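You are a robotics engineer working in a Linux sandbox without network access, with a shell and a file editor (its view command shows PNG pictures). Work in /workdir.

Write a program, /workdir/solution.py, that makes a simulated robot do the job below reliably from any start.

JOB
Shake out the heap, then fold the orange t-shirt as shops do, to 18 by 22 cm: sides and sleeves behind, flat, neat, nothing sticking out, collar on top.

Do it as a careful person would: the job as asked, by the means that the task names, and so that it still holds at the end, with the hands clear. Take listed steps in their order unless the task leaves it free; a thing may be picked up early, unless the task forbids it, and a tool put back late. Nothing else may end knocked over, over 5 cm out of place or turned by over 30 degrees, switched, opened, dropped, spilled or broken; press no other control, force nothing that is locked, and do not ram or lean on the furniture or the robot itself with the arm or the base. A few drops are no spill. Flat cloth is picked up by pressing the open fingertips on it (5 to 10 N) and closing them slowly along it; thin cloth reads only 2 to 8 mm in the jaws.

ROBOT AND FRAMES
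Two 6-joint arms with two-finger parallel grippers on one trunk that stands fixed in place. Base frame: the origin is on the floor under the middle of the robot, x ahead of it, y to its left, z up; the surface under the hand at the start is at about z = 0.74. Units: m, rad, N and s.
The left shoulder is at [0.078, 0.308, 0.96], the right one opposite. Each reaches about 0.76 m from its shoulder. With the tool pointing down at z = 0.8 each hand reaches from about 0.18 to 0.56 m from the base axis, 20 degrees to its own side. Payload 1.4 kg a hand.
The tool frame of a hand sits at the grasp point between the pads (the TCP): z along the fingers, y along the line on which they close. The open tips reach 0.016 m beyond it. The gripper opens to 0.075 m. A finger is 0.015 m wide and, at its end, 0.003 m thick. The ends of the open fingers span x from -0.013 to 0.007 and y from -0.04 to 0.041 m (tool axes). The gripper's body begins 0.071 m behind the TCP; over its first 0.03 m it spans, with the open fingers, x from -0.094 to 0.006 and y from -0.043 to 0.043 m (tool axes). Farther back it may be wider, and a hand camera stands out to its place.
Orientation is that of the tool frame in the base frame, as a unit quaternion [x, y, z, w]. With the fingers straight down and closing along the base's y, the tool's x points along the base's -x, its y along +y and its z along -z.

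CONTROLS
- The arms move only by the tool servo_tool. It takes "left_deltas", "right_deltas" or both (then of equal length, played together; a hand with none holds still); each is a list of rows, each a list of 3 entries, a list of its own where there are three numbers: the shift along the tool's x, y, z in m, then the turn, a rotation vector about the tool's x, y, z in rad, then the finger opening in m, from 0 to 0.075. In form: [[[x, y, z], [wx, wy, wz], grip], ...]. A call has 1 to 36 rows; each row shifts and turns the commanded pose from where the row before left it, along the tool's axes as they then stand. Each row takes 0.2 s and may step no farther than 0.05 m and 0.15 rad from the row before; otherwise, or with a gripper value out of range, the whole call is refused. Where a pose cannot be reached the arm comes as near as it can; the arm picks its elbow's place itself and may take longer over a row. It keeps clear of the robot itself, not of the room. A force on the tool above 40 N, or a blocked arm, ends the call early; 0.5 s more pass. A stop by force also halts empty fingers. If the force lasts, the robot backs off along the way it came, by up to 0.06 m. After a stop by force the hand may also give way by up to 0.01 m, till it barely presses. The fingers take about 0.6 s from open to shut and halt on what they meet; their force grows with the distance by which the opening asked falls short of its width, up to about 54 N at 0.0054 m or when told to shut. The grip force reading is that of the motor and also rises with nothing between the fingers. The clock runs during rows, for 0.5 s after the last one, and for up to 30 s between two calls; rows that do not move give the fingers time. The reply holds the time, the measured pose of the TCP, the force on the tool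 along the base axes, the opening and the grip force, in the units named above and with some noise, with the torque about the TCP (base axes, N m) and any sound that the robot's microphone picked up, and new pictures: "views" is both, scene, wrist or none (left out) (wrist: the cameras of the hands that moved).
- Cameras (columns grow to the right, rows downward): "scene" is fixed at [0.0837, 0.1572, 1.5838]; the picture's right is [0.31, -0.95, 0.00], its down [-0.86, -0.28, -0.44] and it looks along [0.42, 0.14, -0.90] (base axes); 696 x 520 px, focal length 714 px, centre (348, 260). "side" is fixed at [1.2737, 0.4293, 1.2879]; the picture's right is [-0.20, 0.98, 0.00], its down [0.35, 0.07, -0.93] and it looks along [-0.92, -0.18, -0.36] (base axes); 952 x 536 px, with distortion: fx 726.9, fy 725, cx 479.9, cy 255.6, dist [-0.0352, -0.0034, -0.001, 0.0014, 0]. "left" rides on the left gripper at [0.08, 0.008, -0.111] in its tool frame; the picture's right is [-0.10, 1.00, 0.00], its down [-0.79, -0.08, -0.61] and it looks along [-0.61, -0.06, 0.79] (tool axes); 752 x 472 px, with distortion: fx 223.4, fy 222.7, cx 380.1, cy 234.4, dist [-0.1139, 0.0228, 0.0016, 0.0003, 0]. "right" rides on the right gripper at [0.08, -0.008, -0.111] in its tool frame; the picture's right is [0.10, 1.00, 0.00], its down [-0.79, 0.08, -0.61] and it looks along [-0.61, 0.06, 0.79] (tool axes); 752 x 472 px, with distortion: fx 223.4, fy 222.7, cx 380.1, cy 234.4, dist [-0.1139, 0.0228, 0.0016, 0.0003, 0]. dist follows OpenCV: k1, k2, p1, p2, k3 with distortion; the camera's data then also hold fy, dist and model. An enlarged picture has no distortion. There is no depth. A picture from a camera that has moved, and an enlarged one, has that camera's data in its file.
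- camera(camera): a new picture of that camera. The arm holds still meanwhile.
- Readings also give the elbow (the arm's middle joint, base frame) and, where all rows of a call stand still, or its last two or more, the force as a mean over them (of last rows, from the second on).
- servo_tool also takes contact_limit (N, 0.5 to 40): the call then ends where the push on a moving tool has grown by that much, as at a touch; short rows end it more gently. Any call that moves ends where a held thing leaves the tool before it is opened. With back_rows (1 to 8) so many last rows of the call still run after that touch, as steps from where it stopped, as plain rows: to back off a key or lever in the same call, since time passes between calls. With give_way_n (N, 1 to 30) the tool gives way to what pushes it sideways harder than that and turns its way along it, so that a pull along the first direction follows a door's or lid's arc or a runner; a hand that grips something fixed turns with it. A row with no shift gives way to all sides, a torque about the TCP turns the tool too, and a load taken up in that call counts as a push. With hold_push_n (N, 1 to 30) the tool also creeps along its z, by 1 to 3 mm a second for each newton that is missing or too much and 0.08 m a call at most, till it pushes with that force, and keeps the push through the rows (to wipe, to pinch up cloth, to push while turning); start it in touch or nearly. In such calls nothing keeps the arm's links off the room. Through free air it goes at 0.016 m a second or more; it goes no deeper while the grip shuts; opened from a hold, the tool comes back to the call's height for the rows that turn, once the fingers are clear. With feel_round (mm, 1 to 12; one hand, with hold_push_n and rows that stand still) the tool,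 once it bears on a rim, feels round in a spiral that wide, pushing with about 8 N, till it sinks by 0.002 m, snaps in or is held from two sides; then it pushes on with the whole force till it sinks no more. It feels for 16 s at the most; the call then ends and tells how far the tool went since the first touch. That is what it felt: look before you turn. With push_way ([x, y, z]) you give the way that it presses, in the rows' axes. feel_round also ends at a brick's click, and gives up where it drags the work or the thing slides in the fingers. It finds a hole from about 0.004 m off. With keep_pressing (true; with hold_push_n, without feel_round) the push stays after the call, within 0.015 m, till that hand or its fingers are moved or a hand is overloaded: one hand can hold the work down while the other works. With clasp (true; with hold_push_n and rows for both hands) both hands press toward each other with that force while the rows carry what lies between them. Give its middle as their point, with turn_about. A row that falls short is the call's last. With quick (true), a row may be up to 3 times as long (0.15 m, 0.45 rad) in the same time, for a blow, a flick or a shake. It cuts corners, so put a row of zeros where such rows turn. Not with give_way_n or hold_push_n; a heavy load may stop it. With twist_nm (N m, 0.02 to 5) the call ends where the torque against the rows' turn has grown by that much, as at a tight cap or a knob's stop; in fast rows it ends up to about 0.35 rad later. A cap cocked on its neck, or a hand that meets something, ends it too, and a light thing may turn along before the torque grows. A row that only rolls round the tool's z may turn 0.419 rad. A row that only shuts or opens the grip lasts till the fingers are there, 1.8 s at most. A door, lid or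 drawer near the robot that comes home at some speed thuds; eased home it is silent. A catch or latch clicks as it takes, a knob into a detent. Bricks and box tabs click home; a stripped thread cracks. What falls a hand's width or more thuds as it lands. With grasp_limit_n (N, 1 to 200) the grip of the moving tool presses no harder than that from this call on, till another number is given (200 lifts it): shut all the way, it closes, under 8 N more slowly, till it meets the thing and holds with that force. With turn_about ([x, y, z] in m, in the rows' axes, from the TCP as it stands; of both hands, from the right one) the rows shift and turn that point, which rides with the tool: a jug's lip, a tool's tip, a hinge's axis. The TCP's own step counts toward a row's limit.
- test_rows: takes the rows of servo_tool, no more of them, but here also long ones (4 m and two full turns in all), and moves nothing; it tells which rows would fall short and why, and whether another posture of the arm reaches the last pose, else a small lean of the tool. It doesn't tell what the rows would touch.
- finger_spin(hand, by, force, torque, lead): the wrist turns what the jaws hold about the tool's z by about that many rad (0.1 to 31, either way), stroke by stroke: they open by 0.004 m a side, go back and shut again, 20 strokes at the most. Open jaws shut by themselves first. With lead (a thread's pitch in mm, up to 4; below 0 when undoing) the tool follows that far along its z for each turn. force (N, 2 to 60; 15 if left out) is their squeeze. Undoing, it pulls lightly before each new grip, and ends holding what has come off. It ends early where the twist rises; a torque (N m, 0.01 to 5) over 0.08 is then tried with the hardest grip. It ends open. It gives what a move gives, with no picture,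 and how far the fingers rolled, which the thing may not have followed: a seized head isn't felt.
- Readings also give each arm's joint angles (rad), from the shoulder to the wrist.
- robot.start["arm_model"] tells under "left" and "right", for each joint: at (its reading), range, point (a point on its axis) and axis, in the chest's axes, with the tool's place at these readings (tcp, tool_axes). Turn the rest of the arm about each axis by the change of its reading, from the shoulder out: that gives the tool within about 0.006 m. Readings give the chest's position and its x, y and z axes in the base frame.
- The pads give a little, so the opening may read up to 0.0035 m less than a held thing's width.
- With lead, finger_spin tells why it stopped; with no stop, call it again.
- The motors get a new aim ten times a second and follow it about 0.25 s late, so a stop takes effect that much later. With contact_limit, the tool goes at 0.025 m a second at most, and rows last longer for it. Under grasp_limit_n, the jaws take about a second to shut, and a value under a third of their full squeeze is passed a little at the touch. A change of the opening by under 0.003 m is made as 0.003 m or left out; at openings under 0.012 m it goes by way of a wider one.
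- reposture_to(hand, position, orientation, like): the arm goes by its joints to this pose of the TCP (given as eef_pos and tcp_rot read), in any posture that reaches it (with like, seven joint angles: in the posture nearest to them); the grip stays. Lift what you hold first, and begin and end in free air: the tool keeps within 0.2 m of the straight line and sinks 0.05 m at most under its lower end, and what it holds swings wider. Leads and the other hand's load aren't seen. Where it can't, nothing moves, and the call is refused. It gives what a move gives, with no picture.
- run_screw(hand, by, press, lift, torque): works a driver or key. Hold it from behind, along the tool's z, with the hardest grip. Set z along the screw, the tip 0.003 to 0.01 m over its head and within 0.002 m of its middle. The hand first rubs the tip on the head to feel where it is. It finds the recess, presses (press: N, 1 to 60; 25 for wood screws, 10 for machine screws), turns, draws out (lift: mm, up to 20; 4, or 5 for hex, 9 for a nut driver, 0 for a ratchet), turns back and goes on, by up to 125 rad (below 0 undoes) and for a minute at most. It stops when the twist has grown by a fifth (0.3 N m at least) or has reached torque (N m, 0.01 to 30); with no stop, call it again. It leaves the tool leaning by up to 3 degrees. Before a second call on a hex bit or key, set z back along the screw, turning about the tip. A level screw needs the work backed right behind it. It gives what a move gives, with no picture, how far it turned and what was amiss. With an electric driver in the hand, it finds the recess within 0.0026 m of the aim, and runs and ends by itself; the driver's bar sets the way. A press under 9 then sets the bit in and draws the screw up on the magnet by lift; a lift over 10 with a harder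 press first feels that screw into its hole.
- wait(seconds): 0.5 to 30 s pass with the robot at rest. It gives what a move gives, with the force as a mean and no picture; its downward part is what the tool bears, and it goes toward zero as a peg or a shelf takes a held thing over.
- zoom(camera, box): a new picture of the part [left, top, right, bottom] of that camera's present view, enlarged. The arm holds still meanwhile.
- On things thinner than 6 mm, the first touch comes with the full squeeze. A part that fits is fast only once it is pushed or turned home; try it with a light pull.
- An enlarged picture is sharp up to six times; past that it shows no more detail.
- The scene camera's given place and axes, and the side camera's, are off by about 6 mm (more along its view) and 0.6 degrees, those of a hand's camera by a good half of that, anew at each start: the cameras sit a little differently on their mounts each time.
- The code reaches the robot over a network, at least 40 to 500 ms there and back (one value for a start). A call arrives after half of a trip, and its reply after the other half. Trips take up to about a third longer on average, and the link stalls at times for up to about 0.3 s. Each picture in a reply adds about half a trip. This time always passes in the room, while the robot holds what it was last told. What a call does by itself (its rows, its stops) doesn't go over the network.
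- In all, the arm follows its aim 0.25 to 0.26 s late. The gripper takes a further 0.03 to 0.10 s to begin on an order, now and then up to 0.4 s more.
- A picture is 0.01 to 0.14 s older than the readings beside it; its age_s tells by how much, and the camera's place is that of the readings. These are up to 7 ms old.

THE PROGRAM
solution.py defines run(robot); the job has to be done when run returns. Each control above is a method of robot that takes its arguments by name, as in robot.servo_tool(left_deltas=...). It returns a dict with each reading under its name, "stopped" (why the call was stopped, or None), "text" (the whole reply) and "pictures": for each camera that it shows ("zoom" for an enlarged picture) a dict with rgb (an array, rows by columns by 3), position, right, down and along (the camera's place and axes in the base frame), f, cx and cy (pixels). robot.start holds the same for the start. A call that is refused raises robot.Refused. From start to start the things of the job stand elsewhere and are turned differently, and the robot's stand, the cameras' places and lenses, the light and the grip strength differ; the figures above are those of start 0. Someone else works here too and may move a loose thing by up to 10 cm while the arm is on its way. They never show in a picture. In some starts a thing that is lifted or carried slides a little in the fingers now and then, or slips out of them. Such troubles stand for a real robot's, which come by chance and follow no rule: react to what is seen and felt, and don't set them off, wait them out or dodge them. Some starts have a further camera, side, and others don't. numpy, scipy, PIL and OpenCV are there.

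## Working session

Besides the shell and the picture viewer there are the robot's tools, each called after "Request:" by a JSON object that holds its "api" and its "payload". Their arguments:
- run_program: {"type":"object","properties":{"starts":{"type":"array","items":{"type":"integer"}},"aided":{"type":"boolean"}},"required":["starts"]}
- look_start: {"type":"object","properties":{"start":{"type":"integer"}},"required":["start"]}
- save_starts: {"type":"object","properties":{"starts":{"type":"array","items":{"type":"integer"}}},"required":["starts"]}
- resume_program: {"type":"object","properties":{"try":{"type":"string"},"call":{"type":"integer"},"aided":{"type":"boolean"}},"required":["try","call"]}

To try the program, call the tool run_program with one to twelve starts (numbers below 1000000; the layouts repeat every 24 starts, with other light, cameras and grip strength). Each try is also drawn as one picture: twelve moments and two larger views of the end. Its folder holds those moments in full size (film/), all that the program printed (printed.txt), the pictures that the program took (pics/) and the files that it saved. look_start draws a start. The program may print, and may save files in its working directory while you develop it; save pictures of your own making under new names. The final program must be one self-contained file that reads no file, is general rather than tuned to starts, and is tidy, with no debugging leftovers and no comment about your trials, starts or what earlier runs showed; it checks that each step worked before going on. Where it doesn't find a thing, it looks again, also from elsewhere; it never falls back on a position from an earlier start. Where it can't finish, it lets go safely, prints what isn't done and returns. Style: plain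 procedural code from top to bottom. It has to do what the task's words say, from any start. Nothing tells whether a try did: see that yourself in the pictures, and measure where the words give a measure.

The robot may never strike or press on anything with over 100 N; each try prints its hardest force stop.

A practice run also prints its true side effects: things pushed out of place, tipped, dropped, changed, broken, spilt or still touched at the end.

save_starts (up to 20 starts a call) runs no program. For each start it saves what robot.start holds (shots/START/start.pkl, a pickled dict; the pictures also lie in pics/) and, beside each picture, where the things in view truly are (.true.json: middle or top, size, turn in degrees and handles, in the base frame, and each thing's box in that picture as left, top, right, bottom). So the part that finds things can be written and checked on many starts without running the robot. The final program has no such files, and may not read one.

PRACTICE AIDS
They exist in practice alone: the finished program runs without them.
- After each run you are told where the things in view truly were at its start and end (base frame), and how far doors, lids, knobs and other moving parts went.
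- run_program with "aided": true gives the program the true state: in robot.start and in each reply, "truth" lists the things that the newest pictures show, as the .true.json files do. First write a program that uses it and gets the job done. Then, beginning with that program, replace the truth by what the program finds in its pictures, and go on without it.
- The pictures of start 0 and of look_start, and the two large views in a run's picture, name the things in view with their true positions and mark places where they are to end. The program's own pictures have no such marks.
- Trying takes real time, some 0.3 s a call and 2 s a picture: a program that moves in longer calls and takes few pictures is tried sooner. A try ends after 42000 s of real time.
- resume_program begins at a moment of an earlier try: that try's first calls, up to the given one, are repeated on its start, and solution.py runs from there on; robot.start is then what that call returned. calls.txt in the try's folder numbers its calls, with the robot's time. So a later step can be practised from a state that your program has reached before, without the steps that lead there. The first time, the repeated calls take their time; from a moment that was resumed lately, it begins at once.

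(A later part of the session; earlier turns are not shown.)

Request:
{"api": "run_program", "payload": {"starts": [100,101,102,103,104,105,106,107,108,109,110,111], "aided": true}}

```text
start 100: the program ran to its end; ended at 437 s after 204 calls; force stops 0; side effects: none; picture: runs/029_start100/film.png
truly, at the start (base frame, m): orange t-shirt middle [0.367, 0.401, 0.772], its own corners (two of the hem, then the upper outer ends) [[0.446, 0.405, 0.741], [0.374, 0.396, 0.741], [0.318, 0.499, 0.741], [0.422, 0.324, 0.741]], the middle of its top edge [0.283, 0.423, 0.745], 20% lying open; red mailer left inner wall middle [0.29, -0.108, 0.741], turned to 0.0 degrees (shut 90.0, open 0.0); red mailer left wall top middle [0.29, -0.143, 0.741], turned to 0.0 degrees (shut 90.0, open 0.0); red mailer left outer wall middle [0.29, -0.179, 0.741], turned to -0.0 degrees (shut 90.0, open 0.0); red mailer left front ear middle [0.205, -0.191, 0.741], turned to -0.0 degrees (shut 90.0, open 0.0); red mailer left back ear middle [0.375, -0.191, 0.741], turned to 0.0 degrees (shut 90.0, open 0.0); red mailer left lid wing middle [0.461, -0.199, 0.741], turned to 0.0 degrees (shut 90.0, open 0.0); red mailer middle [0.29, -0.3, 0.741], turned -90.0 degrees; enamel basin middle [0.608, 0.073, 0.78], turned -80.0 degrees; red mailer front wall middle [0.204, -0.3, 0.741], turned to 0.0 degrees (shut 90.0, open 0.0); red mailer back wall middle [0.377, -0.3, 0.741], turned to -0.0 degrees (shut 90.0, open 0.0); red mailer lid middle [0.461, -0.3, 0.741], turned to -0.0 degrees (shut 90.0, open 0.0)
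truly, at the end (base frame, m): orange t-shirt middle [0.319, -0.035, 0.754], its own corners (two of the hem, then the upper outer ends) [[0.372, -0.149, 0.755], [0.284, -0.128, 0.753], [0.372, -0.076, 0.761], [0.259, -0.027, 0.752]], the middle of its top edge [0.33, -0.146, 0.757], 25% lying open; red mailer left wall top middle [0.29, -0.143, 0.741], turned to -0.0 degrees (shut 90.0, open 0.0); red mailer left outer wall middle [0.29, -0.179, 0.741], turned to -0.0 degrees (shut 90.0, open 0.0); red mailer left back ear middle [0.375, -0.191, 0.741], turned to 0.0 degrees (shut 90.0, open 0.0); red mailer left front ear middle [0.205, -0.191, 0.741], turned to -0.0 degrees (shut 90.0, open 0.0); red mailer left lid wing middle [0.461, -0.199, 0.741], turned to 0.0 degrees (shut 90.0, open 0.0); red mailer middle [0.29, -0.3, 0.741], turned -90.0 degrees; red mailer back wall middle [0.377, -0.3, 0.741], turned to -0.0 degrees (shut 90.0, open 0.0); enamel basin middle [0.608, 0.073, 0.78], turned -80.0 degrees; red mailer front wall middle [0.204, -0.3, 0.741], turned to -0.0 degrees (shut 90.0, open 0.0); red mailer lid middle [0.461, -0.3, 0.741], turned to 0.0 degrees (shut 90.0, open 0.0); red mailer tuck flap middle [0.543, -0.3, 0.741], turned to 0.0 degrees (shut 90.0, open 0.0)
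truly, parts that move: red mailer left inner wall turns from 90 (shut) to 0 (open) degrees: 0 at the start, 0 to 0 on the way, 0 at the end; red mailer left wall top turns from 90 (shut) to 0 (open) degrees: 0 at the start, 0 to 0 on the way, -0 at the end; red mailer left outer wall turns from 90 (shut) to 0 (open) degrees: -0 at the start, -0 to -0 on the way, -0 at the end; red mailer left front ear turns from 90 (shut) to 0 (open) degrees: -0 at the start, -0 to -0 on the way, -0 at the end; red mailer left back ear turns from 90 (shut) to 0 (open) degrees: 0 at the start, 0 to 0 on the way, 0 at the end; red mailer left lid wing turns from 90 (shut) to 0 (open) degrees: 0 at the start, 0 to 0 on the way, 0 at the end; red mailer front wall turns from 90 (shut) to 0 (open) degrees: 0 at the start, 0 to 0 on the way, -0 at the end; red mailer back wall turns from 90 (shut) to 0 (open) degrees: -0 at the start, -0 to -0 on the way, -0 at the end

start 101: the program ran to its end; ended at 223 s after 90 calls; force stops 0; side effects: none; picture: runs/029_start101/film.png
truly, at the start (base frame, m): orange t-shirt middle [0.373, 0.369, 0.772], its own corners (two of the hem, then the upper outer ends) [[0.294, 0.365, 0.741], [0.366, 0.374, 0.741], [0.422, 0.271, 0.741], [0.318, 0.446, 0.741]], the middle of its top edge [0.457, 0.347, 0.745], 21% lying open; red mailer left inner wall middle [0.29, -0.158, 0.741], turned to 0.0 degrees (shut 90.0, open 0.0); red mailer left wall top middle [0.29, -0.193, 0.741], turned to 0.0 degrees (shut 90.0, open 0.0); red mailer left outer wall middle [0.29, -0.229, 0.741], turned to -0.0 degrees (shut 90.0, open 0.0); red mailer left front ear middle [0.205, -0.241, 0.741], turned to -0.0 degrees (shut 90.0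, open 0.0); red mailer left back ear middle [0.375, -0.241, 0.741], turned to 0.0 degrees (shut 90.0, open 0.0); red mailer left lid wing middle [0.461, -0.249, 0.741], turned to 0.0 degrees (shut 90.0, open 0.0); enamel basin middle [0.613, 0.067, 0.78], turned -92.0 degrees; red mailer middle [0.29, -0.35, 0.741], turned -90.0 degrees; red mailer front wall middle [0.204, -0.35, 0.741], turned to 0.0 degrees (shut 90.0, open 0.0)
truly, at the end (base frame, m): orange t-shirt middle [0.321, -0.028, 0.752], its own corners (two of the hem, then the upper outer ends) [[0.389, -0.135, 0.759], [0.275, -0.111, 0.746], [0.384, -0.046, 0.758], [0.27, -0.037, 0.749]], the middle of its top edge [0.336, -0.142, 0.746], 27% lying open; red mailer left inner wall middle [0.29, -0.158, 0.741], turned to 0.0 degrees (shut 90.0, open 0.0); red mailer left wall top middle [0.29, -0.193, 0.741], turned to 0.0 degrees (shut 90.0, open 0.0); red mailer left outer wall middle [0.29, -0.229, 0.741], turned to -0.0 degrees (shut 90.0, open 0.0); red mailer left back ear middle [0.375, -0.241, 0.741], turned to 0.0 degrees (shut 90.0, open 0.0); red mailer left front ear middle [0.205, -0.241, 0.741], turned to -0.0 degrees (shut 90.0, open 0.0); red mailer left lid wing middle [0.461, -0.249, 0.741], turned to 0.0 degrees (shut 90.0, open 0.0); enamel basin middle [0.613, 0.067, 0.78], turned -92.0 degrees; red mailer middle [0.29, -0.35, 0.741], turned -90.0 degrees; red mailer back wall middle [0.377, -0.35, 0.741], turned to -0.0 degrees (shut 90.0, open 0.0); red mailer front wall middle [0.204, -0.35, 0.741], turned to -0.0 degrees (shut 90.0, open 0.0); red mailer lid middle [0.461, -0.35, 0.741], turned to 0.0 degrees (shut 90.0, open 0.0)
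truly, parts that move: red mailer left inner wall turns from 90 (shut) to 0 (open) degrees: 0 at the start, 0 to 0 on the way, 0 at the end; red mailer left wall top turns from 90 (shut) to 0 (open) degrees: 0 at the start, 0 to 0 on the way, 0 at the end; red mailer left outer wall turns from 90 (shut) to 0 (open) degrees: -0 at the start, -0 to -0 on the way, -0 at the end; red mailer left front ear turns from 90 (shut) to 0 (open) degrees: -0 at the start, -0 to -0 on the way, -0 at the end; red mailer left back ear turns from 90 (shut) to 0 (open) degrees: 0 at the start, 0 to 0 on the way, 0 at the end; red mailer left lid wing turns from 90 (shut) to 0 (open) degrees: 0 at the start, 0 to 0 on the way, 0 at the end; red mailer front wall turns from 90 (shut) to 0 (open) degrees: 0 at the start, 0 to 0 on the way, -0 at the end; red mailer back wall turns from 90 (shut) to 0 (open) degrees: -0 at the start, -0 to -0 on the way, -0 at the end

start 102: the program ran to its end; ended at 214 s after 88 calls; force stops 0; side effects: none; picture: runs/029_start102/film.png
truly, at the start (base frame, m): orange t-shirt middle [0.373, 0.319, 0.772], its own corners (two of the hem, then the upper outer ends) [[0.294, 0.315, 0.741], [0.366, 0.324, 0.741], [0.422, 0.221, 0.741], [0.318, 0.396, 0.741]], the middle of its top edge [0.457, 0.297, 0.745], 21% lying open; red mailer left inner wall middle [0.29, -0.208, 0.741], turned to 0.0 degrees (shut 90.0, open 0.0); red mailer left wall top middle [0.29, -0.243, 0.741], turned to 0.0 degrees (shut 90.0, open 0.0); red mailer left outer wall middle [0.29, -0.279, 0.741], turned to -0.0 degrees (shut 90.0, open 0.0); red mailer left front ear middle [0.205, -0.291, 0.741], turned to -0.0 degrees (shut 90.0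, open 0.0); red mailer left back ear middle [0.375, -0.291, 0.741], turned to 0.0 degrees (shut 90.0, open 0.0); enamel basin middle [0.61, -0.006, 0.78], turned -83.0 degrees; red mailer left lid wing middle [0.461, -0.299, 0.741], turned to 0.0 degrees (shut 90.0, open 0.0)
truly, at the end (base frame, m): orange t-shirt middle [0.317, -0.038, 0.752], its own corners (two of the hem, then the upper outer ends) [[0.365, -0.128, 0.748], [0.263, -0.1, 0.749], [0.379, -0.078, 0.767], [0.272, -0.056, 0.749]], the middle of its top edge [0.338, -0.161, 0.742], 28% lying open; red mailer left inner wall middle [0.29, -0.208, 0.741], turned to 0.0 degrees (shut 90.0, open 0.0); red mailer left wall top middle [0.29, -0.243, 0.741], turned to 0.0 degrees (shut 90.0, open 0.0); red mailer left outer wall middle [0.29, -0.279, 0.741], turned to -0.0 degrees (shut 90.0, open 0.0); enamel basin middle [0.61, -0.006, 0.78], turned -83.0 degrees; red mailer left back ear middle [0.375, -0.291, 0.741], turned to 0.0 degrees (shut 90.0, open 0.0); red mailer left front ear middle [0.205, -0.291, 0.741], turned to -0.0 degrees (shut 90.0, open 0.0); red mailer left lid wing middle [0.461, -0.299, 0.741], turned to 0.0 degrees (shut 90.0, open 0.0)
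truly, parts that move: red mailer left inner wall turns from 90 (shut) to 0 (open) degrees: 0 at the start, 0 to 0 on the way, 0 at the end; red mailer left wall top turns from 90 (shut) to 0 (open) degrees: 0 at the start, 0 to 0 on the way, 0 at the end; red mailer left outer wall turns from 90 (shut) to 0 (open) degrees: -0 at the start, -0 to -0 on the way, -0 at the end; red mailer left front ear turns from 90 (shut) to 0 (open) degrees: -0 at the start, -0 to -0 on the way, -0 at the end; red mailer left back ear turns from 90 (shut) to 0 (open) degrees: 0 at the start, 0 to 0 on the way, 0 at the end; red mailer left lid wing turns from 90 (shut) to 0 (open) degrees: 0 at the start, 0 to 0 on the way, 0 at the end; red mailer back wall turns from 90 (shut) to 0 (open) degrees: -0 at the start, -0 to -0 on the way, -0 at the end; red mailer front wall turns from 90 (shut) to 0 (open) degrees: 0 at the start, 0 to 0 on the way, 0 at the end

start 103: the program ran to its end; ended at 249 s after 106 calls; force stops 0; side effects: none; picture: runs/029_start103/film.png
truly, at the start (base frame, m): orange t-shirt middle [0.367, 0.401, 0.772], its own corners (two of the hem, then the upper outer ends) [[0.446, 0.405, 0.741], [0.374, 0.396, 0.741], [0.318, 0.499, 0.741], [0.422, 0.324, 0.741]], the middle of its top edge [0.283, 0.423, 0.745], 20% lying open; red mailer left inner wall middle [0.29, -0.108, 0.741], turned to 0.0 degrees (shut 90.0, open 0.0); red mailer left wall top middle [0.29, -0.143, 0.741], turned to 0.0 degrees (shut 90.0, open 0.0); red mailer left outer wall middle [0.29, -0.179, 0.741], turned to -0.0 degrees (shut 90.0, open 0.0); red mailer left front ear middle [0.205, -0.191, 0.741], turned to -0.0 degrees (shut 90.0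, open 0.0); red mailer left back ear middle [0.375, -0.191, 0.741], turned to 0.0 degrees (shut 90.0, open 0.0); red mailer left lid wing middle [0.461, -0.199, 0.741], turned to 0.0 degrees (shut 90.0, open 0.0); red mailer middle [0.29, -0.3, 0.741], turned -90.0 degrees; red mailer front wall middle [0.204, -0.3, 0.741], turned to 0.0 degrees (shut 90.0, open 0.0); red mailer back wall middle [0.377, -0.3, 0.741], turned to -0.0 degrees (shut 90.0, open 0.0); enamel basin middle [0.61, 0.116, 0.78], turned -80.0 degrees; red mailer lid middle [0.461, -0.3, 0.741], turned to -0.0 degrees (shut 90.0, open 0.0)
truly, at the end (base frame, m): orange t-shirt middle [0.33, 0.416, 0.748], its own corners (two of the hem, then the upper outer ends) [[0.287, 0.191, 0.746], [0.437, 0.233, 0.742], [0.477, 0.482, 0.741], [0.351, 0.516, 0.769]], the middle of its top edge [0.258, 0.591, 0.742], 69% lying open; red mailer left inner wall middle [0.29, -0.108, 0.741], turned to 0.0 degrees (shut 90.0, open 0.0); red mailer left wall top middle [0.29, -0.143, 0.741], turned to 0.0 degrees (shut 90.0, open 0.0); red mailer left outer wall middle [0.29, -0.179, 0.741], turned to -0.0 degrees (shut 90.0, open 0.0); red mailer left back ear middle [0.375, -0.191, 0.741], turned to 0.0 degrees (shut 90.0, open 0.0); red mailer left front ear middle [0.205, -0.191, 0.741], turned to -0.0 degrees (shut 90.0, open 0.0); red mailer left lid wing middle [0.461, -0.199, 0.741], turned to 0.0 degrees (shut 90.0, open 0.0); red mailer middle [0.29, -0.3, 0.741], turned -90.0 degrees; red mailer back wall middle [0.377, -0.3, 0.741], turned to -0.0 degrees (shut 90.0, open 0.0); red mailer front wall middle [0.204, -0.3, 0.741], turned to -0.0 degrees (shut 90.0, open 0.0); red mailer lid middle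 [0.461, -0.3, 0.741], turned to 0.0 degrees (shut 90.0, open 0.0)
truly, parts that move: red mailer left inner wall turns from 90 (shut) to 0 (open) degrees: 0 at the start, 0 to 0 on the way, 0 at the end; red mailer left wall top turns from 90 (shut) to 0 (open) degrees: 0 at the start, 0 to 0 on the way, 0 at the end; red mailer left outer wall turns from 90 (shut) to 0 (open) degrees: -0 at the start, -0 to -0 on the way, -0 at the end; red mailer left front ear turns from 90 (shut) to 0 (open) degrees: -0 at the start, -0 to -0 on the way, -0 at the end; red mailer left back ear turns from 90 (shut) to 0 (open) degrees: 0 at the start, 0 to 0 on the way, 0 at the end; red mailer left lid wing turns from 90 (shut) to 0 (open) degrees: 0 at the start, 0 to 0 on the way, 0 at the end; red mailer front wall turns from 90 (shut) to 0 (open) degrees: 0 at the start, 0 to 0 on the way, -0 at the end; red mailer back wall turns from 90 (shut) to 0 (open) degrees: -0 at the start, -0 to -0 on the way, -0 at the end

start 104: the program ran to its end; ended at 187 s after 82 calls; force stops 0; side effects: none; picture: runs/029_start104/film.png
truly, at the start (base frame, m): orange t-shirt middle [0.417, 0.301, 0.772], its own corners (two of the hem, then the upper outer ends) [[0.496, 0.305, 0.741], [0.424, 0.296, 0.741], [0.368, 0.399, 0.741], [0.472, 0.224, 0.741]], the middle of its top edge [0.333, 0.323, 0.745], 20% lying open; red mailer left back ear middle [0.425, -0.291, 0.741], turned to 0.0 degrees (shut 90.0, open 0.0); red mailer left outer wall middle [0.34, -0.279, 0.741], turned to -0.0 degrees (shut 90.0, open 0.0); red mailer left wall top middle [0.34, -0.243, 0.741], turned to 0.0 degrees (shut 90.0, open 0.0); red mailer back wall middle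 [0.427, -0.4, 0.741], turned to -0.0 degrees (shut 90.0, open 0.0); red mailer left inner wall middle [0.34, -0.208, 0.741], turned to 0.0 degrees (shut 90.0, open 0.0); red mailer middle [0.34, -0.4, 0.741], turned -90.0 degrees; red mailer left lid wing middle [0.511, -0.299, 0.741], turned to 0.0 degrees (shut 90.0, open 0.0); red mailer left front ear middle [0.255, -0.291, 0.741], turned to -0.0 degrees (shut 90.0, open 0.0); red mailer lid middle [0.511, -0.4, 0.741], turned to -0.0 degrees (shut 90.0, open 0.0); red mailer front wall middle [0.254, -0.4, 0.741], turned to 0.0 degrees (shut 90.0, open 0.0); red mailer right back ear middle [0.425, -0.509, 0.741], turned to 0.0 degrees (shut 90.0, open 0.0); red mailer tuck flap middle [0.593, -0.4, 0.741], turned to -0.0 degrees (shut 90.0, open 0.0); red mailer right outer wall middle [0.34, -0.521, 0.741], turned to -0.0 degrees (shut 90.0, open 0.0); red mailer right lid wing middle [0.511, -0.501, 0.741], turned to 0.0 degrees (shut 90.0, open 0.0); red mailer right front ear middle [0.255, -0.509, 0.741], turned to -0.0 degrees (shut 90.0, open 0.0)
truly, at the end (base frame, m): orange t-shirt middle [0.333, -0.041, 0.753], its own corners (two of the hem, then the upper outer ends) [[0.39, -0.136, 0.745], [0.299, -0.093, 0.746], [0.404, -0.063, 0.759], [0.313, -0.055, 0.748]], the middle of its top edge [0.324, -0.145, 0.743], 27% lying open; red mailer left inner wall middle [0.34, -0.208, 0.741], turned to 0.0 degrees (shut 90.0, open 0.0); red mailer left wall top middle [0.34, -0.243, 0.741], turned to 0.0 degrees (shut 90.0, open 0.0); red mailer left outer wall middle [0.34, -0.279, 0.741], turned to -0.0 degrees (shut 90.0, open 0.0); red mailer left front ear middle [0.255, -0.291, 0.741], turned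 to -0.0 degrees (shut 90.0, open 0.0); red mailer left back ear middle [0.425, -0.291, 0.741], turned to 0.0 degrees (shut 90.0, open 0.0); enamel basin middle [0.652, -0.019, 0.78], turned -93.0 degrees; red mailer left lid wing middle [0.511, -0.299, 0.741], turned to 0.0 degrees (shut 90.0, open 0.0)
truly, parts that move: red mailer left back ear turns from 90 (shut) to 0 (open) degrees: 0 at the start, 0 to 0 on the way, 0 at the end; red mailer left outer wall turns from 90 (shut) to 0 (open) degrees: -0 at the start, -0 to -0 on the way, -0 at the end; red mailer left wall top turns from 90 (shut) to 0 (open) degrees: 0 at the start, 0 to 0 on the way, 0 at the end; red mailer back wall turns from 90 (shut) to 0 (open) degrees: -0 at the start, -0 to -0 on the way, -0 at the end; red mailer left inner wall turns from 90 (shut) to 0 (open) degrees: 0 at the start, 0 to 0 on the way, 0 at the end; red mailer left lid wing turns from 90 (shut) to 0 (open) degrees: 0 at the start, 0 to 0 on the way, 0 at the end; red mailer left front ear turns from 90 (shut) to 0 (open) degrees: -0 at the start, -0 to -0 on the way, -0 at the end; red mailer lid turns from 90 (shut) to 0 (open) degrees: -0 at the start, -0 to -0 on the way, -0 at the end

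start 105: the program ran to its end; ended at 190 s after 82 calls; force stops 0; side effects: none; picture: runs/029_start105/film.png
truly, at the start (base frame, m): orange t-shirt middle [0.367, 0.301, 0.772], its own corners (two of the hem, then the upper outer ends) [[0.446, 0.305, 0.741], [0.374, 0.296, 0.741], [0.318, 0.399, 0.741], [0.422, 0.224, 0.741]], the middle of its top edge [0.283, 0.323, 0.745], 20% lying open; red mailer left inner wall middle [0.29, -0.208, 0.741], turned to 0.0 degrees (shut 90.0, open 0.0); red mailer left wall top middle [0.29, -0.243, 0.741], turned to 0.0 degrees (shut 90.0, open 0.0); red mailer left outer wall middle [0.29, -0.279, 0.741], turned to -0.0 degrees (shut 90.0, open 0.0); red mailer left front ear middle [0.205, -0.291, 0.741], turned to -0.0 degrees (shut 90.0, open 0.0); red mailer left back ear middle [0.375, -0.291, 0.741], turned to 0.0 degrees (shut 90.0, open 0.0); enamel basin middle [0.625, -0.037, 0.78], turned -95.0 degrees; red mailer left lid wing middle [0.461, -0.299, 0.741], turned to 0.0 degrees (shut 90.0, open 0.0)
truly, at the end (base frame, m): orange t-shirt middle [0.327, -0.031, 0.753], its own corners (two of the hem, then the upper outer ends) [[0.389, -0.13, 0.754], [0.298, -0.107, 0.754], [0.376, -0.078, 0.754], [0.307, -0.027, 0.75]], the middle of its top edge [0.337, -0.134, 0.744], 27% lying open; red mailer left inner wall middle [0.29, -0.208, 0.741], turned to 0.0 degrees (shut 90.0, open 0.0); red mailer left wall top middle [0.29, -0.243, 0.741], turned to 0.0 degrees (shut 90.0, open 0.0); red mailer left outer wall middle [0.29, -0.279, 0.741], turned to -0.0 degrees (shut 90.0, open 0.0); enamel basin middle [0.625, -0.037, 0.78], turned -95.0 degrees; red mailer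 left front ear middle [0.205, -0.291, 0.741], turned to -0.0 degrees (shut 90.0, open 0.0); red mailer left lid wing middle [0.461, -0.299, 0.741], turned to 0.0 degrees (shut 90.0, open 0.0)
truly, parts that move: red mailer left inner wall turns from 90 (shut) to 0 (open) degrees: 0 at the start, 0 to 0 on the way, 0 at the end; red mailer left wall top turns from 90 (shut) to 0 (open) degrees: 0 at the start, 0 to 0 on the way, 0 at the end; red mailer left outer wall turns from 90 (shut) to 0 (open) degrees: -0 at the start, -0 to -0 on the way, -0 at the end; red mailer left front ear turns from 90 (shut) to 0 (open) degrees: -0 at the start, -0 to -0 on the way, -0 at the end; red mailer left back ear turns from 90 (shut) to 0 (open) degrees: 0 at the start, 0 to 0 on the way, 0 at the end; red mailer left lid wing turns from 90 (shut) to 0 (open) degrees: 0 at the start, 0 to 0 on the way, 0 at the end; red mailer back wall turns from 90 (shut) to 0 (open) degrees: -0 at the start, -0 to -0 on the way, -0 at the end; red mailer front wall turns from 90 (shut) to 0 (open) degrees: 0 at the start, 0 to 0 on the way, 0 at the end

start 106: the program ran to its end; ended at 213 s after 92 calls; force stops 0; side effects: none; picture: runs/029_start106/film.png
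truly, at the start (base frame, m): orange t-shirt middle [0.373, 0.369, 0.772], its own corners (two of the hem, then the upper outer ends) [[0.294, 0.365, 0.741], [0.366, 0.374, 0.741], [0.422, 0.271, 0.741], [0.318, 0.446, 0.741]], the middle of its top edge [0.457, 0.347, 0.745], 21% lying open; red mailer left inner wall middle [0.29, -0.158, 0.741], turned to 0.0 degrees (shut 90.0, open 0.0); red mailer left wall top middle [0.29, -0.193, 0.741], turned to 0.0 degrees (shut 90.0, open 0.0); red mailer left outer wall middle [0.29, -0.229, 0.741], turned to -0.0 degrees (shut 90.0, open 0.0); red mailer left front ear middle [0.205, -0.241, 0.741], turned to -0.0 degrees (shut 90.0, open 0.0); red mailer left back ear middle [0.375, -0.241, 0.741], turned to 0.0 degrees (shut 90.0, open 0.0); red mailer left lid wing middle [0.461, -0.249, 0.741], turned to 0.0 degrees (shut 90.0, open 0.0); enamel basin middle [0.617, 0.058, 0.78], turned -98.0 degrees; red mailer middle [0.29, -0.35, 0.741], turned -90.0 degrees; red mailer front wall middle [0.204, -0.35, 0.741], turned to 0.0 degrees (shut 90.0, open 0.0); red mailer back wall middle [0.377, -0.35, 0.741], turned to -0.0 degrees (shut 90.0, open 0.0)
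truly, at the end (base frame, m): orange t-shirt middle [0.322, 0.085, 0.748], its own corners (two of the hem, then the upper outer ends) [[0.352, -0.122, 0.757], [0.297, -0.127, 0.749], [0.372, 0.201, 0.758], [0.271, 0.17, 0.76]], the middle of its top edge [0.298, 0.28, 0.742], 48% lying open; red mailer left inner wall middle [0.29, -0.158, 0.741], turned to 0.0 degrees (shut 90.0, open 0.0); red mailer left wall top middle [0.29, -0.193, 0.741], turned to 0.0 degrees (shut 90.0, open 0.0); red mailer left front ear middle [0.205, -0.241, 0.741], turned to -0.0 degrees (shut 90.0, open 0.0); red mailer left outer wall middle [0.29, -0.229, 0.741], turned to -0.0 degrees (shut 90.0, open 0.0); red mailer left back ear middle [0.375, -0.241, 0.741], turned to 0.0 degrees (shut 90.0, open 0.0); enamel basin middle [0.617, 0.058, 0.78], turned -98.0 degrees; red mailer front wall middle [0.204, -0.35, 0.741], turned to -0.0 degrees (shut 90.0, open 0.0); red mailer middle [0.29, -0.35, 0.741], turned -90.0 degrees; red mailer left lid wing middle [0.461, -0.249, 0.741], turned to 0.0 degrees (shut 90.0, open 0.0); red mailer back wall middle [0.377, -0.35, 0.741], turned to -0.0 degrees (shut 90.0, open 0.0)
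truly, parts that move: red mailer left inner wall turns from 90 (shut) to 0 (open) degrees: 0 at the start, 0 to 0 on the way, 0 at the end; red mailer left wall top turns from 90 (shut) to 0 (open) degrees: 0 at the start, 0 to 0 on the way, 0 at the end; red mailer left outer wall turns from 90 (shut) to 0 (open) degrees: -0 at the start, -0 to -0 on the way, -0 at the end; red mailer left front ear turns from 90 (shut) to 0 (open) degrees: -0 at the start, -0 to -0 on the way, -0 at the end; red mailer left back ear turns from 90 (shut) to 0 (open) degrees: 0 at the start, 0 to 0 on the way, 0 at the end; red mailer left lid wing turns from 90 (shut) to 0 (open) degrees: 0 at the start, 0 to 0 on the way, 0 at the end; red mailer front wall turns from 90 (shut) to 0 (open) degrees: 0 at the start, 0 to 0 on the way, -0 at the end; red mailer back wall turns from 90 (shut) to 0 (open) degrees: -0 at the start, -0 to -0 on the way, -0 at the end

start 107: the program ran to its end; ended at 224 s after 89 calls; force stops 0; side effects: none; picture: runs/029_start107/film.png
truly, at the start (base frame, m): orange t-shirt middle [0.373, 0.319, 0.772], its own corners (two of the hem, then the upper outer ends) [[0.294, 0.315, 0.741], [0.366, 0.324, 0.741], [0.422, 0.221, 0.741], [0.318, 0.396, 0.741]], the middle of its top edge [0.457, 0.297, 0.745], 21% lying open; red mailer left inner wall middle [0.29, -0.208, 0.741], turned to 0.0 degrees (shut 90.0, open 0.0); red mailer left wall top middle [0.29, -0.243, 0.741], turned to 0.0 degrees (shut 90.0, open 0.0); red mailer left outer wall middle [0.29, -0.279, 0.741], turned to -0.0 degrees (shut 90.0, open 0.0); enamel basin middle [0.602, 0.005, 0.78], turned -85.0 degrees; red mailer left front ear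 middle [0.205, -0.291, 0.741], turned to -0.0 degrees (shut 90.0, open 0.0); red mailer left back ear middle [0.375, -0.291, 0.741], turned to 0.0 degrees (shut 90.0, open 0.0); red mailer left lid wing middle [0.461, -0.299, 0.741], turned to 0.0 degrees (shut 90.0, open 0.0)
truly, at the end (base frame, m): orange t-shirt middle [0.326, -0.044, 0.752], its own corners (two of the hem, then the upper outer ends) [[0.381, -0.149, 0.756], [0.295, -0.138, 0.747], [0.391, -0.073, 0.763], [0.296, -0.062, 0.749]], the middle of its top edge [0.31, -0.155, 0.742], 27% lying open; red mailer left inner wall middle [0.29, -0.208, 0.741], turned to 0.0 degrees (shut 90.0, open 0.0); red mailer left wall top middle [0.29, -0.243, 0.741], turned to 0.0 degrees (shut 90.0, open 0.0); red mailer left outer wall middle [0.29, -0.279, 0.741], turned to -0.0 degrees (shut 90.0, open 0.0); enamel basin middle [0.602, 0.005, 0.78], turned -85.0 degrees; red mailer left back ear middle [0.375, -0.291, 0.741], turned to 0.0 degrees (shut 90.0, open 0.0); red mailer left front ear middle [0.205, -0.291, 0.741], turned to -0.0 degrees (shut 90.0, open 0.0); red mailer left lid wing middle [0.461, -0.299, 0.741], turned to 0.0 degrees (shut 90.0, open 0.0)
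truly, parts that move: red mailer left inner wall turns from 90 (shut) to 0 (open) degrees: 0 at the start, 0 to 0 on the way, 0 at the end; red mailer left wall top turns from 90 (shut) to 0 (open) degrees: 0 at the start, 0 to 0 on the way, 0 at the end; red mailer left outer wall turns from 90 (shut) to 0 (open) degrees: -0 at the start, -0 to -0 on the way, -0 at the end; red mailer left front ear turns from 90 (shut) to 0 (open) degrees: -0 at the start, -0 to -0 on the way, -0 at the end; red mailer left back ear turns from 90 (shut) to 0 (open) degrees: 0 at the start, 0 to 0 on the way, 0 at the end; red mailer left lid wing turns from 90 (shut) to 0 (open) degrees: 0 at the start, 0 to 0 on the way, 0 at the end; red mailer back wall turns from 90 (shut) to 0 (open) degrees: -0 at the start, -0 to -0 on the way, -0 at the end; red mailer front wall turns from 90 (shut) to 0 (open) degrees: 0 at the start, 0 to 0 on the way, 0 at the end

start 108: the program ran to its end; ended at 212 s after 91 calls; force stops 0; side effects: none; picture: runs/029_start108/film.png
truly, at the start (base frame, m): orange t-shirt middle [0.373, 0.319, 0.772], its own corners (two of the hem, then the upper outer ends) [[0.294, 0.315, 0.741], [0.366, 0.324, 0.741], [0.422, 0.221, 0.741], [0.318, 0.396, 0.741]], the middle of its top edge [0.457, 0.297, 0.745], 21% lying open; red mailer left inner wall middle [0.29, -0.208, 0.741], turned to 0.0 degrees (shut 90.0, open 0.0); red mailer left wall top middle [0.29, -0.243, 0.741], turned to 0.0 degrees (shut 90.0, open 0.0); red mailer left outer wall middle [0.29, -0.279, 0.741], turned to -0.0 degrees (shut 90.0, open 0.0); red mailer left front ear middle [0.205, -0.291, 0.741], turned to -0.0 degrees (shut 90.0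, open 0.0); enamel basin middle [0.593, -0.023, 0.78], turned -75.0 degrees; red mailer left back ear middle [0.375, -0.291, 0.741], turned to 0.0 degrees (shut 90.0, open 0.0); red mailer left lid wing middle [0.461, -0.299, 0.741], turned to 0.0 degrees (shut 90.0, open 0.0)
truly, at the end (base frame, m): orange t-shirt middle [0.318, -0.046, 0.753], its own corners (two of the hem, then the upper outer ends) [[0.387, -0.131, 0.75], [0.281, -0.117, 0.746], [0.378, -0.078, 0.764], [0.294, -0.048, 0.749]], the middle of its top edge [0.326, -0.17, 0.742], 28% lying open; red mailer left inner wall middle [0.29, -0.208, 0.741], turned to 0.0 degrees (shut 90.0, open 0.0); red mailer left wall top middle [0.29, -0.243, 0.741], turned to 0.0 degrees (shut 90.0, open 0.0); enamel basin middle [0.595, -0.022, 0.78], turned -76.0 degrees; red mailer left outer wall middle [0.29, -0.279, 0.741], turned to -0.0 degrees (shut 90.0, open 0.0); red mailer left front ear middle [0.205, -0.291, 0.741], turned to -0.0 degrees (shut 90.0, open 0.0); red mailer left lid wing middle [0.461, -0.299, 0.741], turned to 0.0 degrees (shut 90.0, open 0.0)
truly, parts that move: red mailer left inner wall turns from 90 (shut) to 0 (open) degrees: 0 at the start, 0 to 0 on the way, 0 at the end; red mailer left wall top turns from 90 (shut) to 0 (open) degrees: 0 at the start, 0 to 0 on the way, 0 at the end; red mailer left outer wall turns from 90 (shut) to 0 (open) degrees: -0 at the start, -0 to -0 on the way, -0 at the end; red mailer left front ear turns from 90 (shut) to 0 (open) degrees: -0 at the start, -0 to -0 on the way, -0 at the end; red mailer left back ear turns from 90 (shut) to 0 (open) degrees: 0 at the start, 0 to 0 on the way, 0 at the end; red mailer left lid wing turns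 from 90 (shut) to 0 (open) degrees: 0 at the start, 0 to 0 on the way, 0 at the end; red mailer back wall turns from 90 (shut) to 0 (open) degrees: -0 at the start, -0 to -0 on the way, -0 at the end; red mailer front wall turns from 90 (shut) to 0 (open) degrees: 0 at the start, 0 to 0 on the way, 0 at the end

start 109: the program ran to its end; ended at 295 s after 131 calls; force stops 0; side effects: none; picture: runs/029_start109/film.png
truly, at the start (base frame, m): orange t-shirt middle [0.473, 0.269, 0.772], its own corners (two of the hem, then the upper outer ends) [[0.394, 0.265, 0.741], [0.466, 0.273, 0.741], [0.522, 0.171, 0.741], [0.418, 0.346, 0.741]], the middle of its top edge [0.557, 0.247, 0.745], 21% lying open; red mailer left inner wall middle [0.39, -0.258, 0.741], turned to 0.0 degrees (shut 90.0, open 0.0); red mailer left wall top middle [0.39, -0.293, 0.741], turned to 0.0 degrees (shut 90.0, open 0.0); red mailer left front ear middle [0.305, -0.341, 0.741], turned to -0.0 degrees (shut 90.0, open 0.0); red mailer left outer wall middle [0.39, -0.329, 0.741], turned to -0.0 degrees (shut 90.0, open 0.0)
truly, at the end (base frame, m): orange t-shirt middle [0.412, 0.087, 0.751], its own corners (two of the hem, then the upper outer ends) [[0.216, -0.025, 0.742], [0.285, 0.291, 0.75], [0.421, 0.285, 0.754], [0.447, -0.157, 0.75]], the middle of its top edge [0.425, 0.07, 0.746], 59% lying open
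truly, parts that move: red mailer left inner wall turns from 90 (shut) to 0 (open) degrees: 0 at the start, 0 to 0 on the way, 0 at the end; red mailer left wall top turns from 90 (shut) to 0 (open) degrees: 0 at the start, 0 to 0 on the way, 0 at the end; red mailer left front ear turns from 90 (shut) to 0 (open) degrees: -0 at the start, -0 to -0 on the way, -0 at the end; red mailer left outer wall turns from 90 (shut) to 0 (open) degrees: -0 at the start, -0 to -0 on the way, -0 at the end; red mailer left back ear turns from 90 (shut) to 0 (open) degrees: 0 at the start, 0 to 0 on the way, 0 at the end; red mailer front wall turns from 90 (shut) to 0 (open) degrees: 0 at the start, 0 to 0 on the way, 0 at the end; red mailer left lid wing turns from 90 (shut) to 0 (open) degrees: 0 at the start, 0 to 0 on the way, 0 at the end; red mailer back wall turns from 90 (shut) to 0 (open) degrees: -0 at the start, -0 to -0 on the way, -0 at the end

start 110: the program ran to its end; ended at 230 s after 96 calls; force stops 0; side effects: boat tee is still touched; picture: runs/029_start110/film.png
truly, at the start (base frame, m): orange t-shirt middle [0.423, 0.269, 0.772], its own corners (two of the hem, then the upper outer ends) [[0.344, 0.265, 0.741], [0.416, 0.274, 0.741], [0.472, 0.171, 0.741], [0.368, 0.346, 0.741]], the middle of its top edge [0.507, 0.247, 0.745], 21% lying open; red mailer left inner wall middle [0.34, -0.258, 0.741], turned to 0.0 degrees (shut 90.0, open 0.0); red mailer left wall top middle [0.34, -0.293, 0.741], turned to 0.0 degrees (shut 90.0, open 0.0); red mailer left outer wall middle [0.34, -0.329, 0.741], turned to -0.0 degrees (shut 90.0, open 0.0)
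truly, at the end (base frame, m): orange t-shirt middle [0.406, 0.097, 0.779], its own corners (two of the hem, then the upper outer ends) [[0.487, 0.027, 0.865], [0.496, 0.138, 0.796], [0.375, 0.25, 0.741], [0.299, -0.018, 0.748]], the middle of its top edge [0.295, 0.086, 0.754], 37% lying open; enamel basin middle [0.646, -0.064, 0.78], turned -92.0 degrees; red mailer left inner wall middle [0.34, -0.258, 0.741], turned to 0.0 degrees (shut 90.0, open 0.0); red mailer left wall top middle [0.34, -0.293, 0.741], turned to 0.0 degrees (shut 90.0, open 0.0); red mailer left outer wall middle [0.34, -0.329, 0.741], turned to -0.0 degrees (shut 90.0, open 0.0); red mailer left front ear middle [0.255, -0.341, 0.741], turned to -0.0 degrees (shut 90.0, open 0.0); red mailer left back ear middle [0.425, -0.341, 0.741], turned to 0.0 degrees (shut 90.0, open 0.0); red mailer left lid wing middle [0.511, -0.349, 0.741], turned to 0.0 degrees (shut 90.0, open 0.0)
truly, parts that move: red mailer left inner wall turns from 90 (shut) to 0 (open) degrees: 0 at the start, 0 to 0 on the way, 0 at the end; red mailer left wall top turns from 90 (shut) to 0 (open) degrees: 0 at the start, 0 to 0 on the way, 0 at the end; red mailer left outer wall turns from 90 (shut) to 0 (open) degrees: -0 at the start, -0 to -0 on the way, -0 at the end; red mailer left front ear turns from 90 (shut) to 0 (open) degrees: -0 at the start, -0 to -0 on the way, -0 at the end; red mailer left back ear turns from 90 (shut) to 0 (open) degrees: 0 at the start, 0 to 0 on the way, 0 at the end; red mailer left lid wing turns from 90 (shut) to 0 (open) degrees: 0 at the start, 0 to 0 on the way, 0 at the end; red mailer front wall turns from 90 (shut) to 0 (open) degrees: 0 at the start, 0 to 0 on the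 way, 0 at the end; red mailer back wall turns from 90 (shut) to 0 (open) degrees: -0 at the start, -0 to -0 on the way, -0 at the end

start 111: the program ran to its end; ended at 474 s after 182 calls; force stops 0; side effects: none; picture: runs/029_start111/film.png
truly, at the start (base frame, m): orange t-shirt middle [0.373, 0.319, 0.772], its own corners (two of the hem, then the upper outer ends) [[0.294, 0.315, 0.741], [0.366, 0.324, 0.741], [0.422, 0.221, 0.741], [0.318, 0.396, 0.741]], the middle of its top edge [0.457, 0.297, 0.745], 21% lying open; red mailer left inner wall middle [0.29, -0.208, 0.741], turned to 0.0 degrees (shut 90.0, open 0.0); red mailer left wall top middle [0.29, -0.243, 0.741], turned to 0.0 degrees (shut 90.0, open 0.0); red mailer left outer wall middle [0.29, -0.279, 0.741], turned to -0.0 degrees (shut 90.0, open 0.0); enamel basin middle [0.587, -0.022, 0.78], turned -90.0 degrees; red mailer left front ear middle [0.205, -0.291, 0.741], turned to -0.0 degrees (shut 90.0, open 0.0); red mailer left back ear middle [0.375, -0.291, 0.741], turned to 0.0 degrees (shut 90.0, open 0.0); red mailer left lid wing middle [0.461, -0.299, 0.741], turned to 0.0 degrees (shut 90.0, open 0.0)
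truly, at the end (base frame, m): orange t-shirt middle [0.313, -0.151, 0.756], its own corners (two of the hem, then the upper outer ends) [[0.356, -0.25, 0.76], [0.299, -0.22, 0.754], [0.366, -0.213, 0.765], [0.257, -0.155, 0.756]], the middle of its top edge [0.307, -0.173, 0.78], 22% lying open; red mailer left inner wall middle [0.289, -0.23, 0.742], turned to -0.1 degrees (shut 90.0, open 0.0); red mailer left wall top middle [0.29, -0.265, 0.742], turned to -0.0 degrees (shut 90.0, open 0.0); red mailer left outer wall middle [0.291, -0.301, 0.742], turned to 0.1 degrees (shut 90.0, open 0.0); enamel basin middle [0.587, -0.022, 0.78], turned -90.0 degrees; red mailer left back ear middle [0.376, -0.311, 0.742], turned to 0.0 degrees (shut 90.0, open 0.0); red mailer left lid wing middle [0.462, -0.317, 0.742], turned to 0.0 degrees (shut 90.0, open 0.0); red mailer middle [0.293, -0.422, 0.742], turned -89.0 degrees; red mailer back wall middle [0.38, -0.42, 0.742], turned to -0.0 degrees (shut 90.0, open 0.0)
truly, parts that move: red mailer left inner wall turns from 90 (shut) to 0 (open) degrees: 0 at the start, -0.1 to 0 on the way, -0.1 at the end; red mailer left wall top turns from 90 (shut) to 0 (open) degrees: 0 at the start, 0 to 0 on the way, -0 at the end; red mailer left outer wall turns from 90 (shut) to 0 (open) degrees: -0 at the start, -0 to 0.1 on the way, 0.1 at the end; red mailer left front ear turns from 90 (shut) to 0 (open) degrees: -0 at the start, -0 to -0 on the way, 0 at the end; red mailer left back ear turns from 90 (shut) to 0 (open) degrees: 0 at the start, 0 to 0 on the way, 0 at the end; red mailer left lid wing turns from 90 (shut) to 0 (open) degrees: 0 at the start, 0 to 0 on the way, 0 at the end; red mailer back wall turns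 from 90 (shut) to 0 (open) degrees: -0 at the start, -0 to -0 on the way, -0 at the end; red mailer front wall turns from 90 (shut) to 0 (open) degrees: 0 at the start, 0 to 0 on the way, -0 at the end
```

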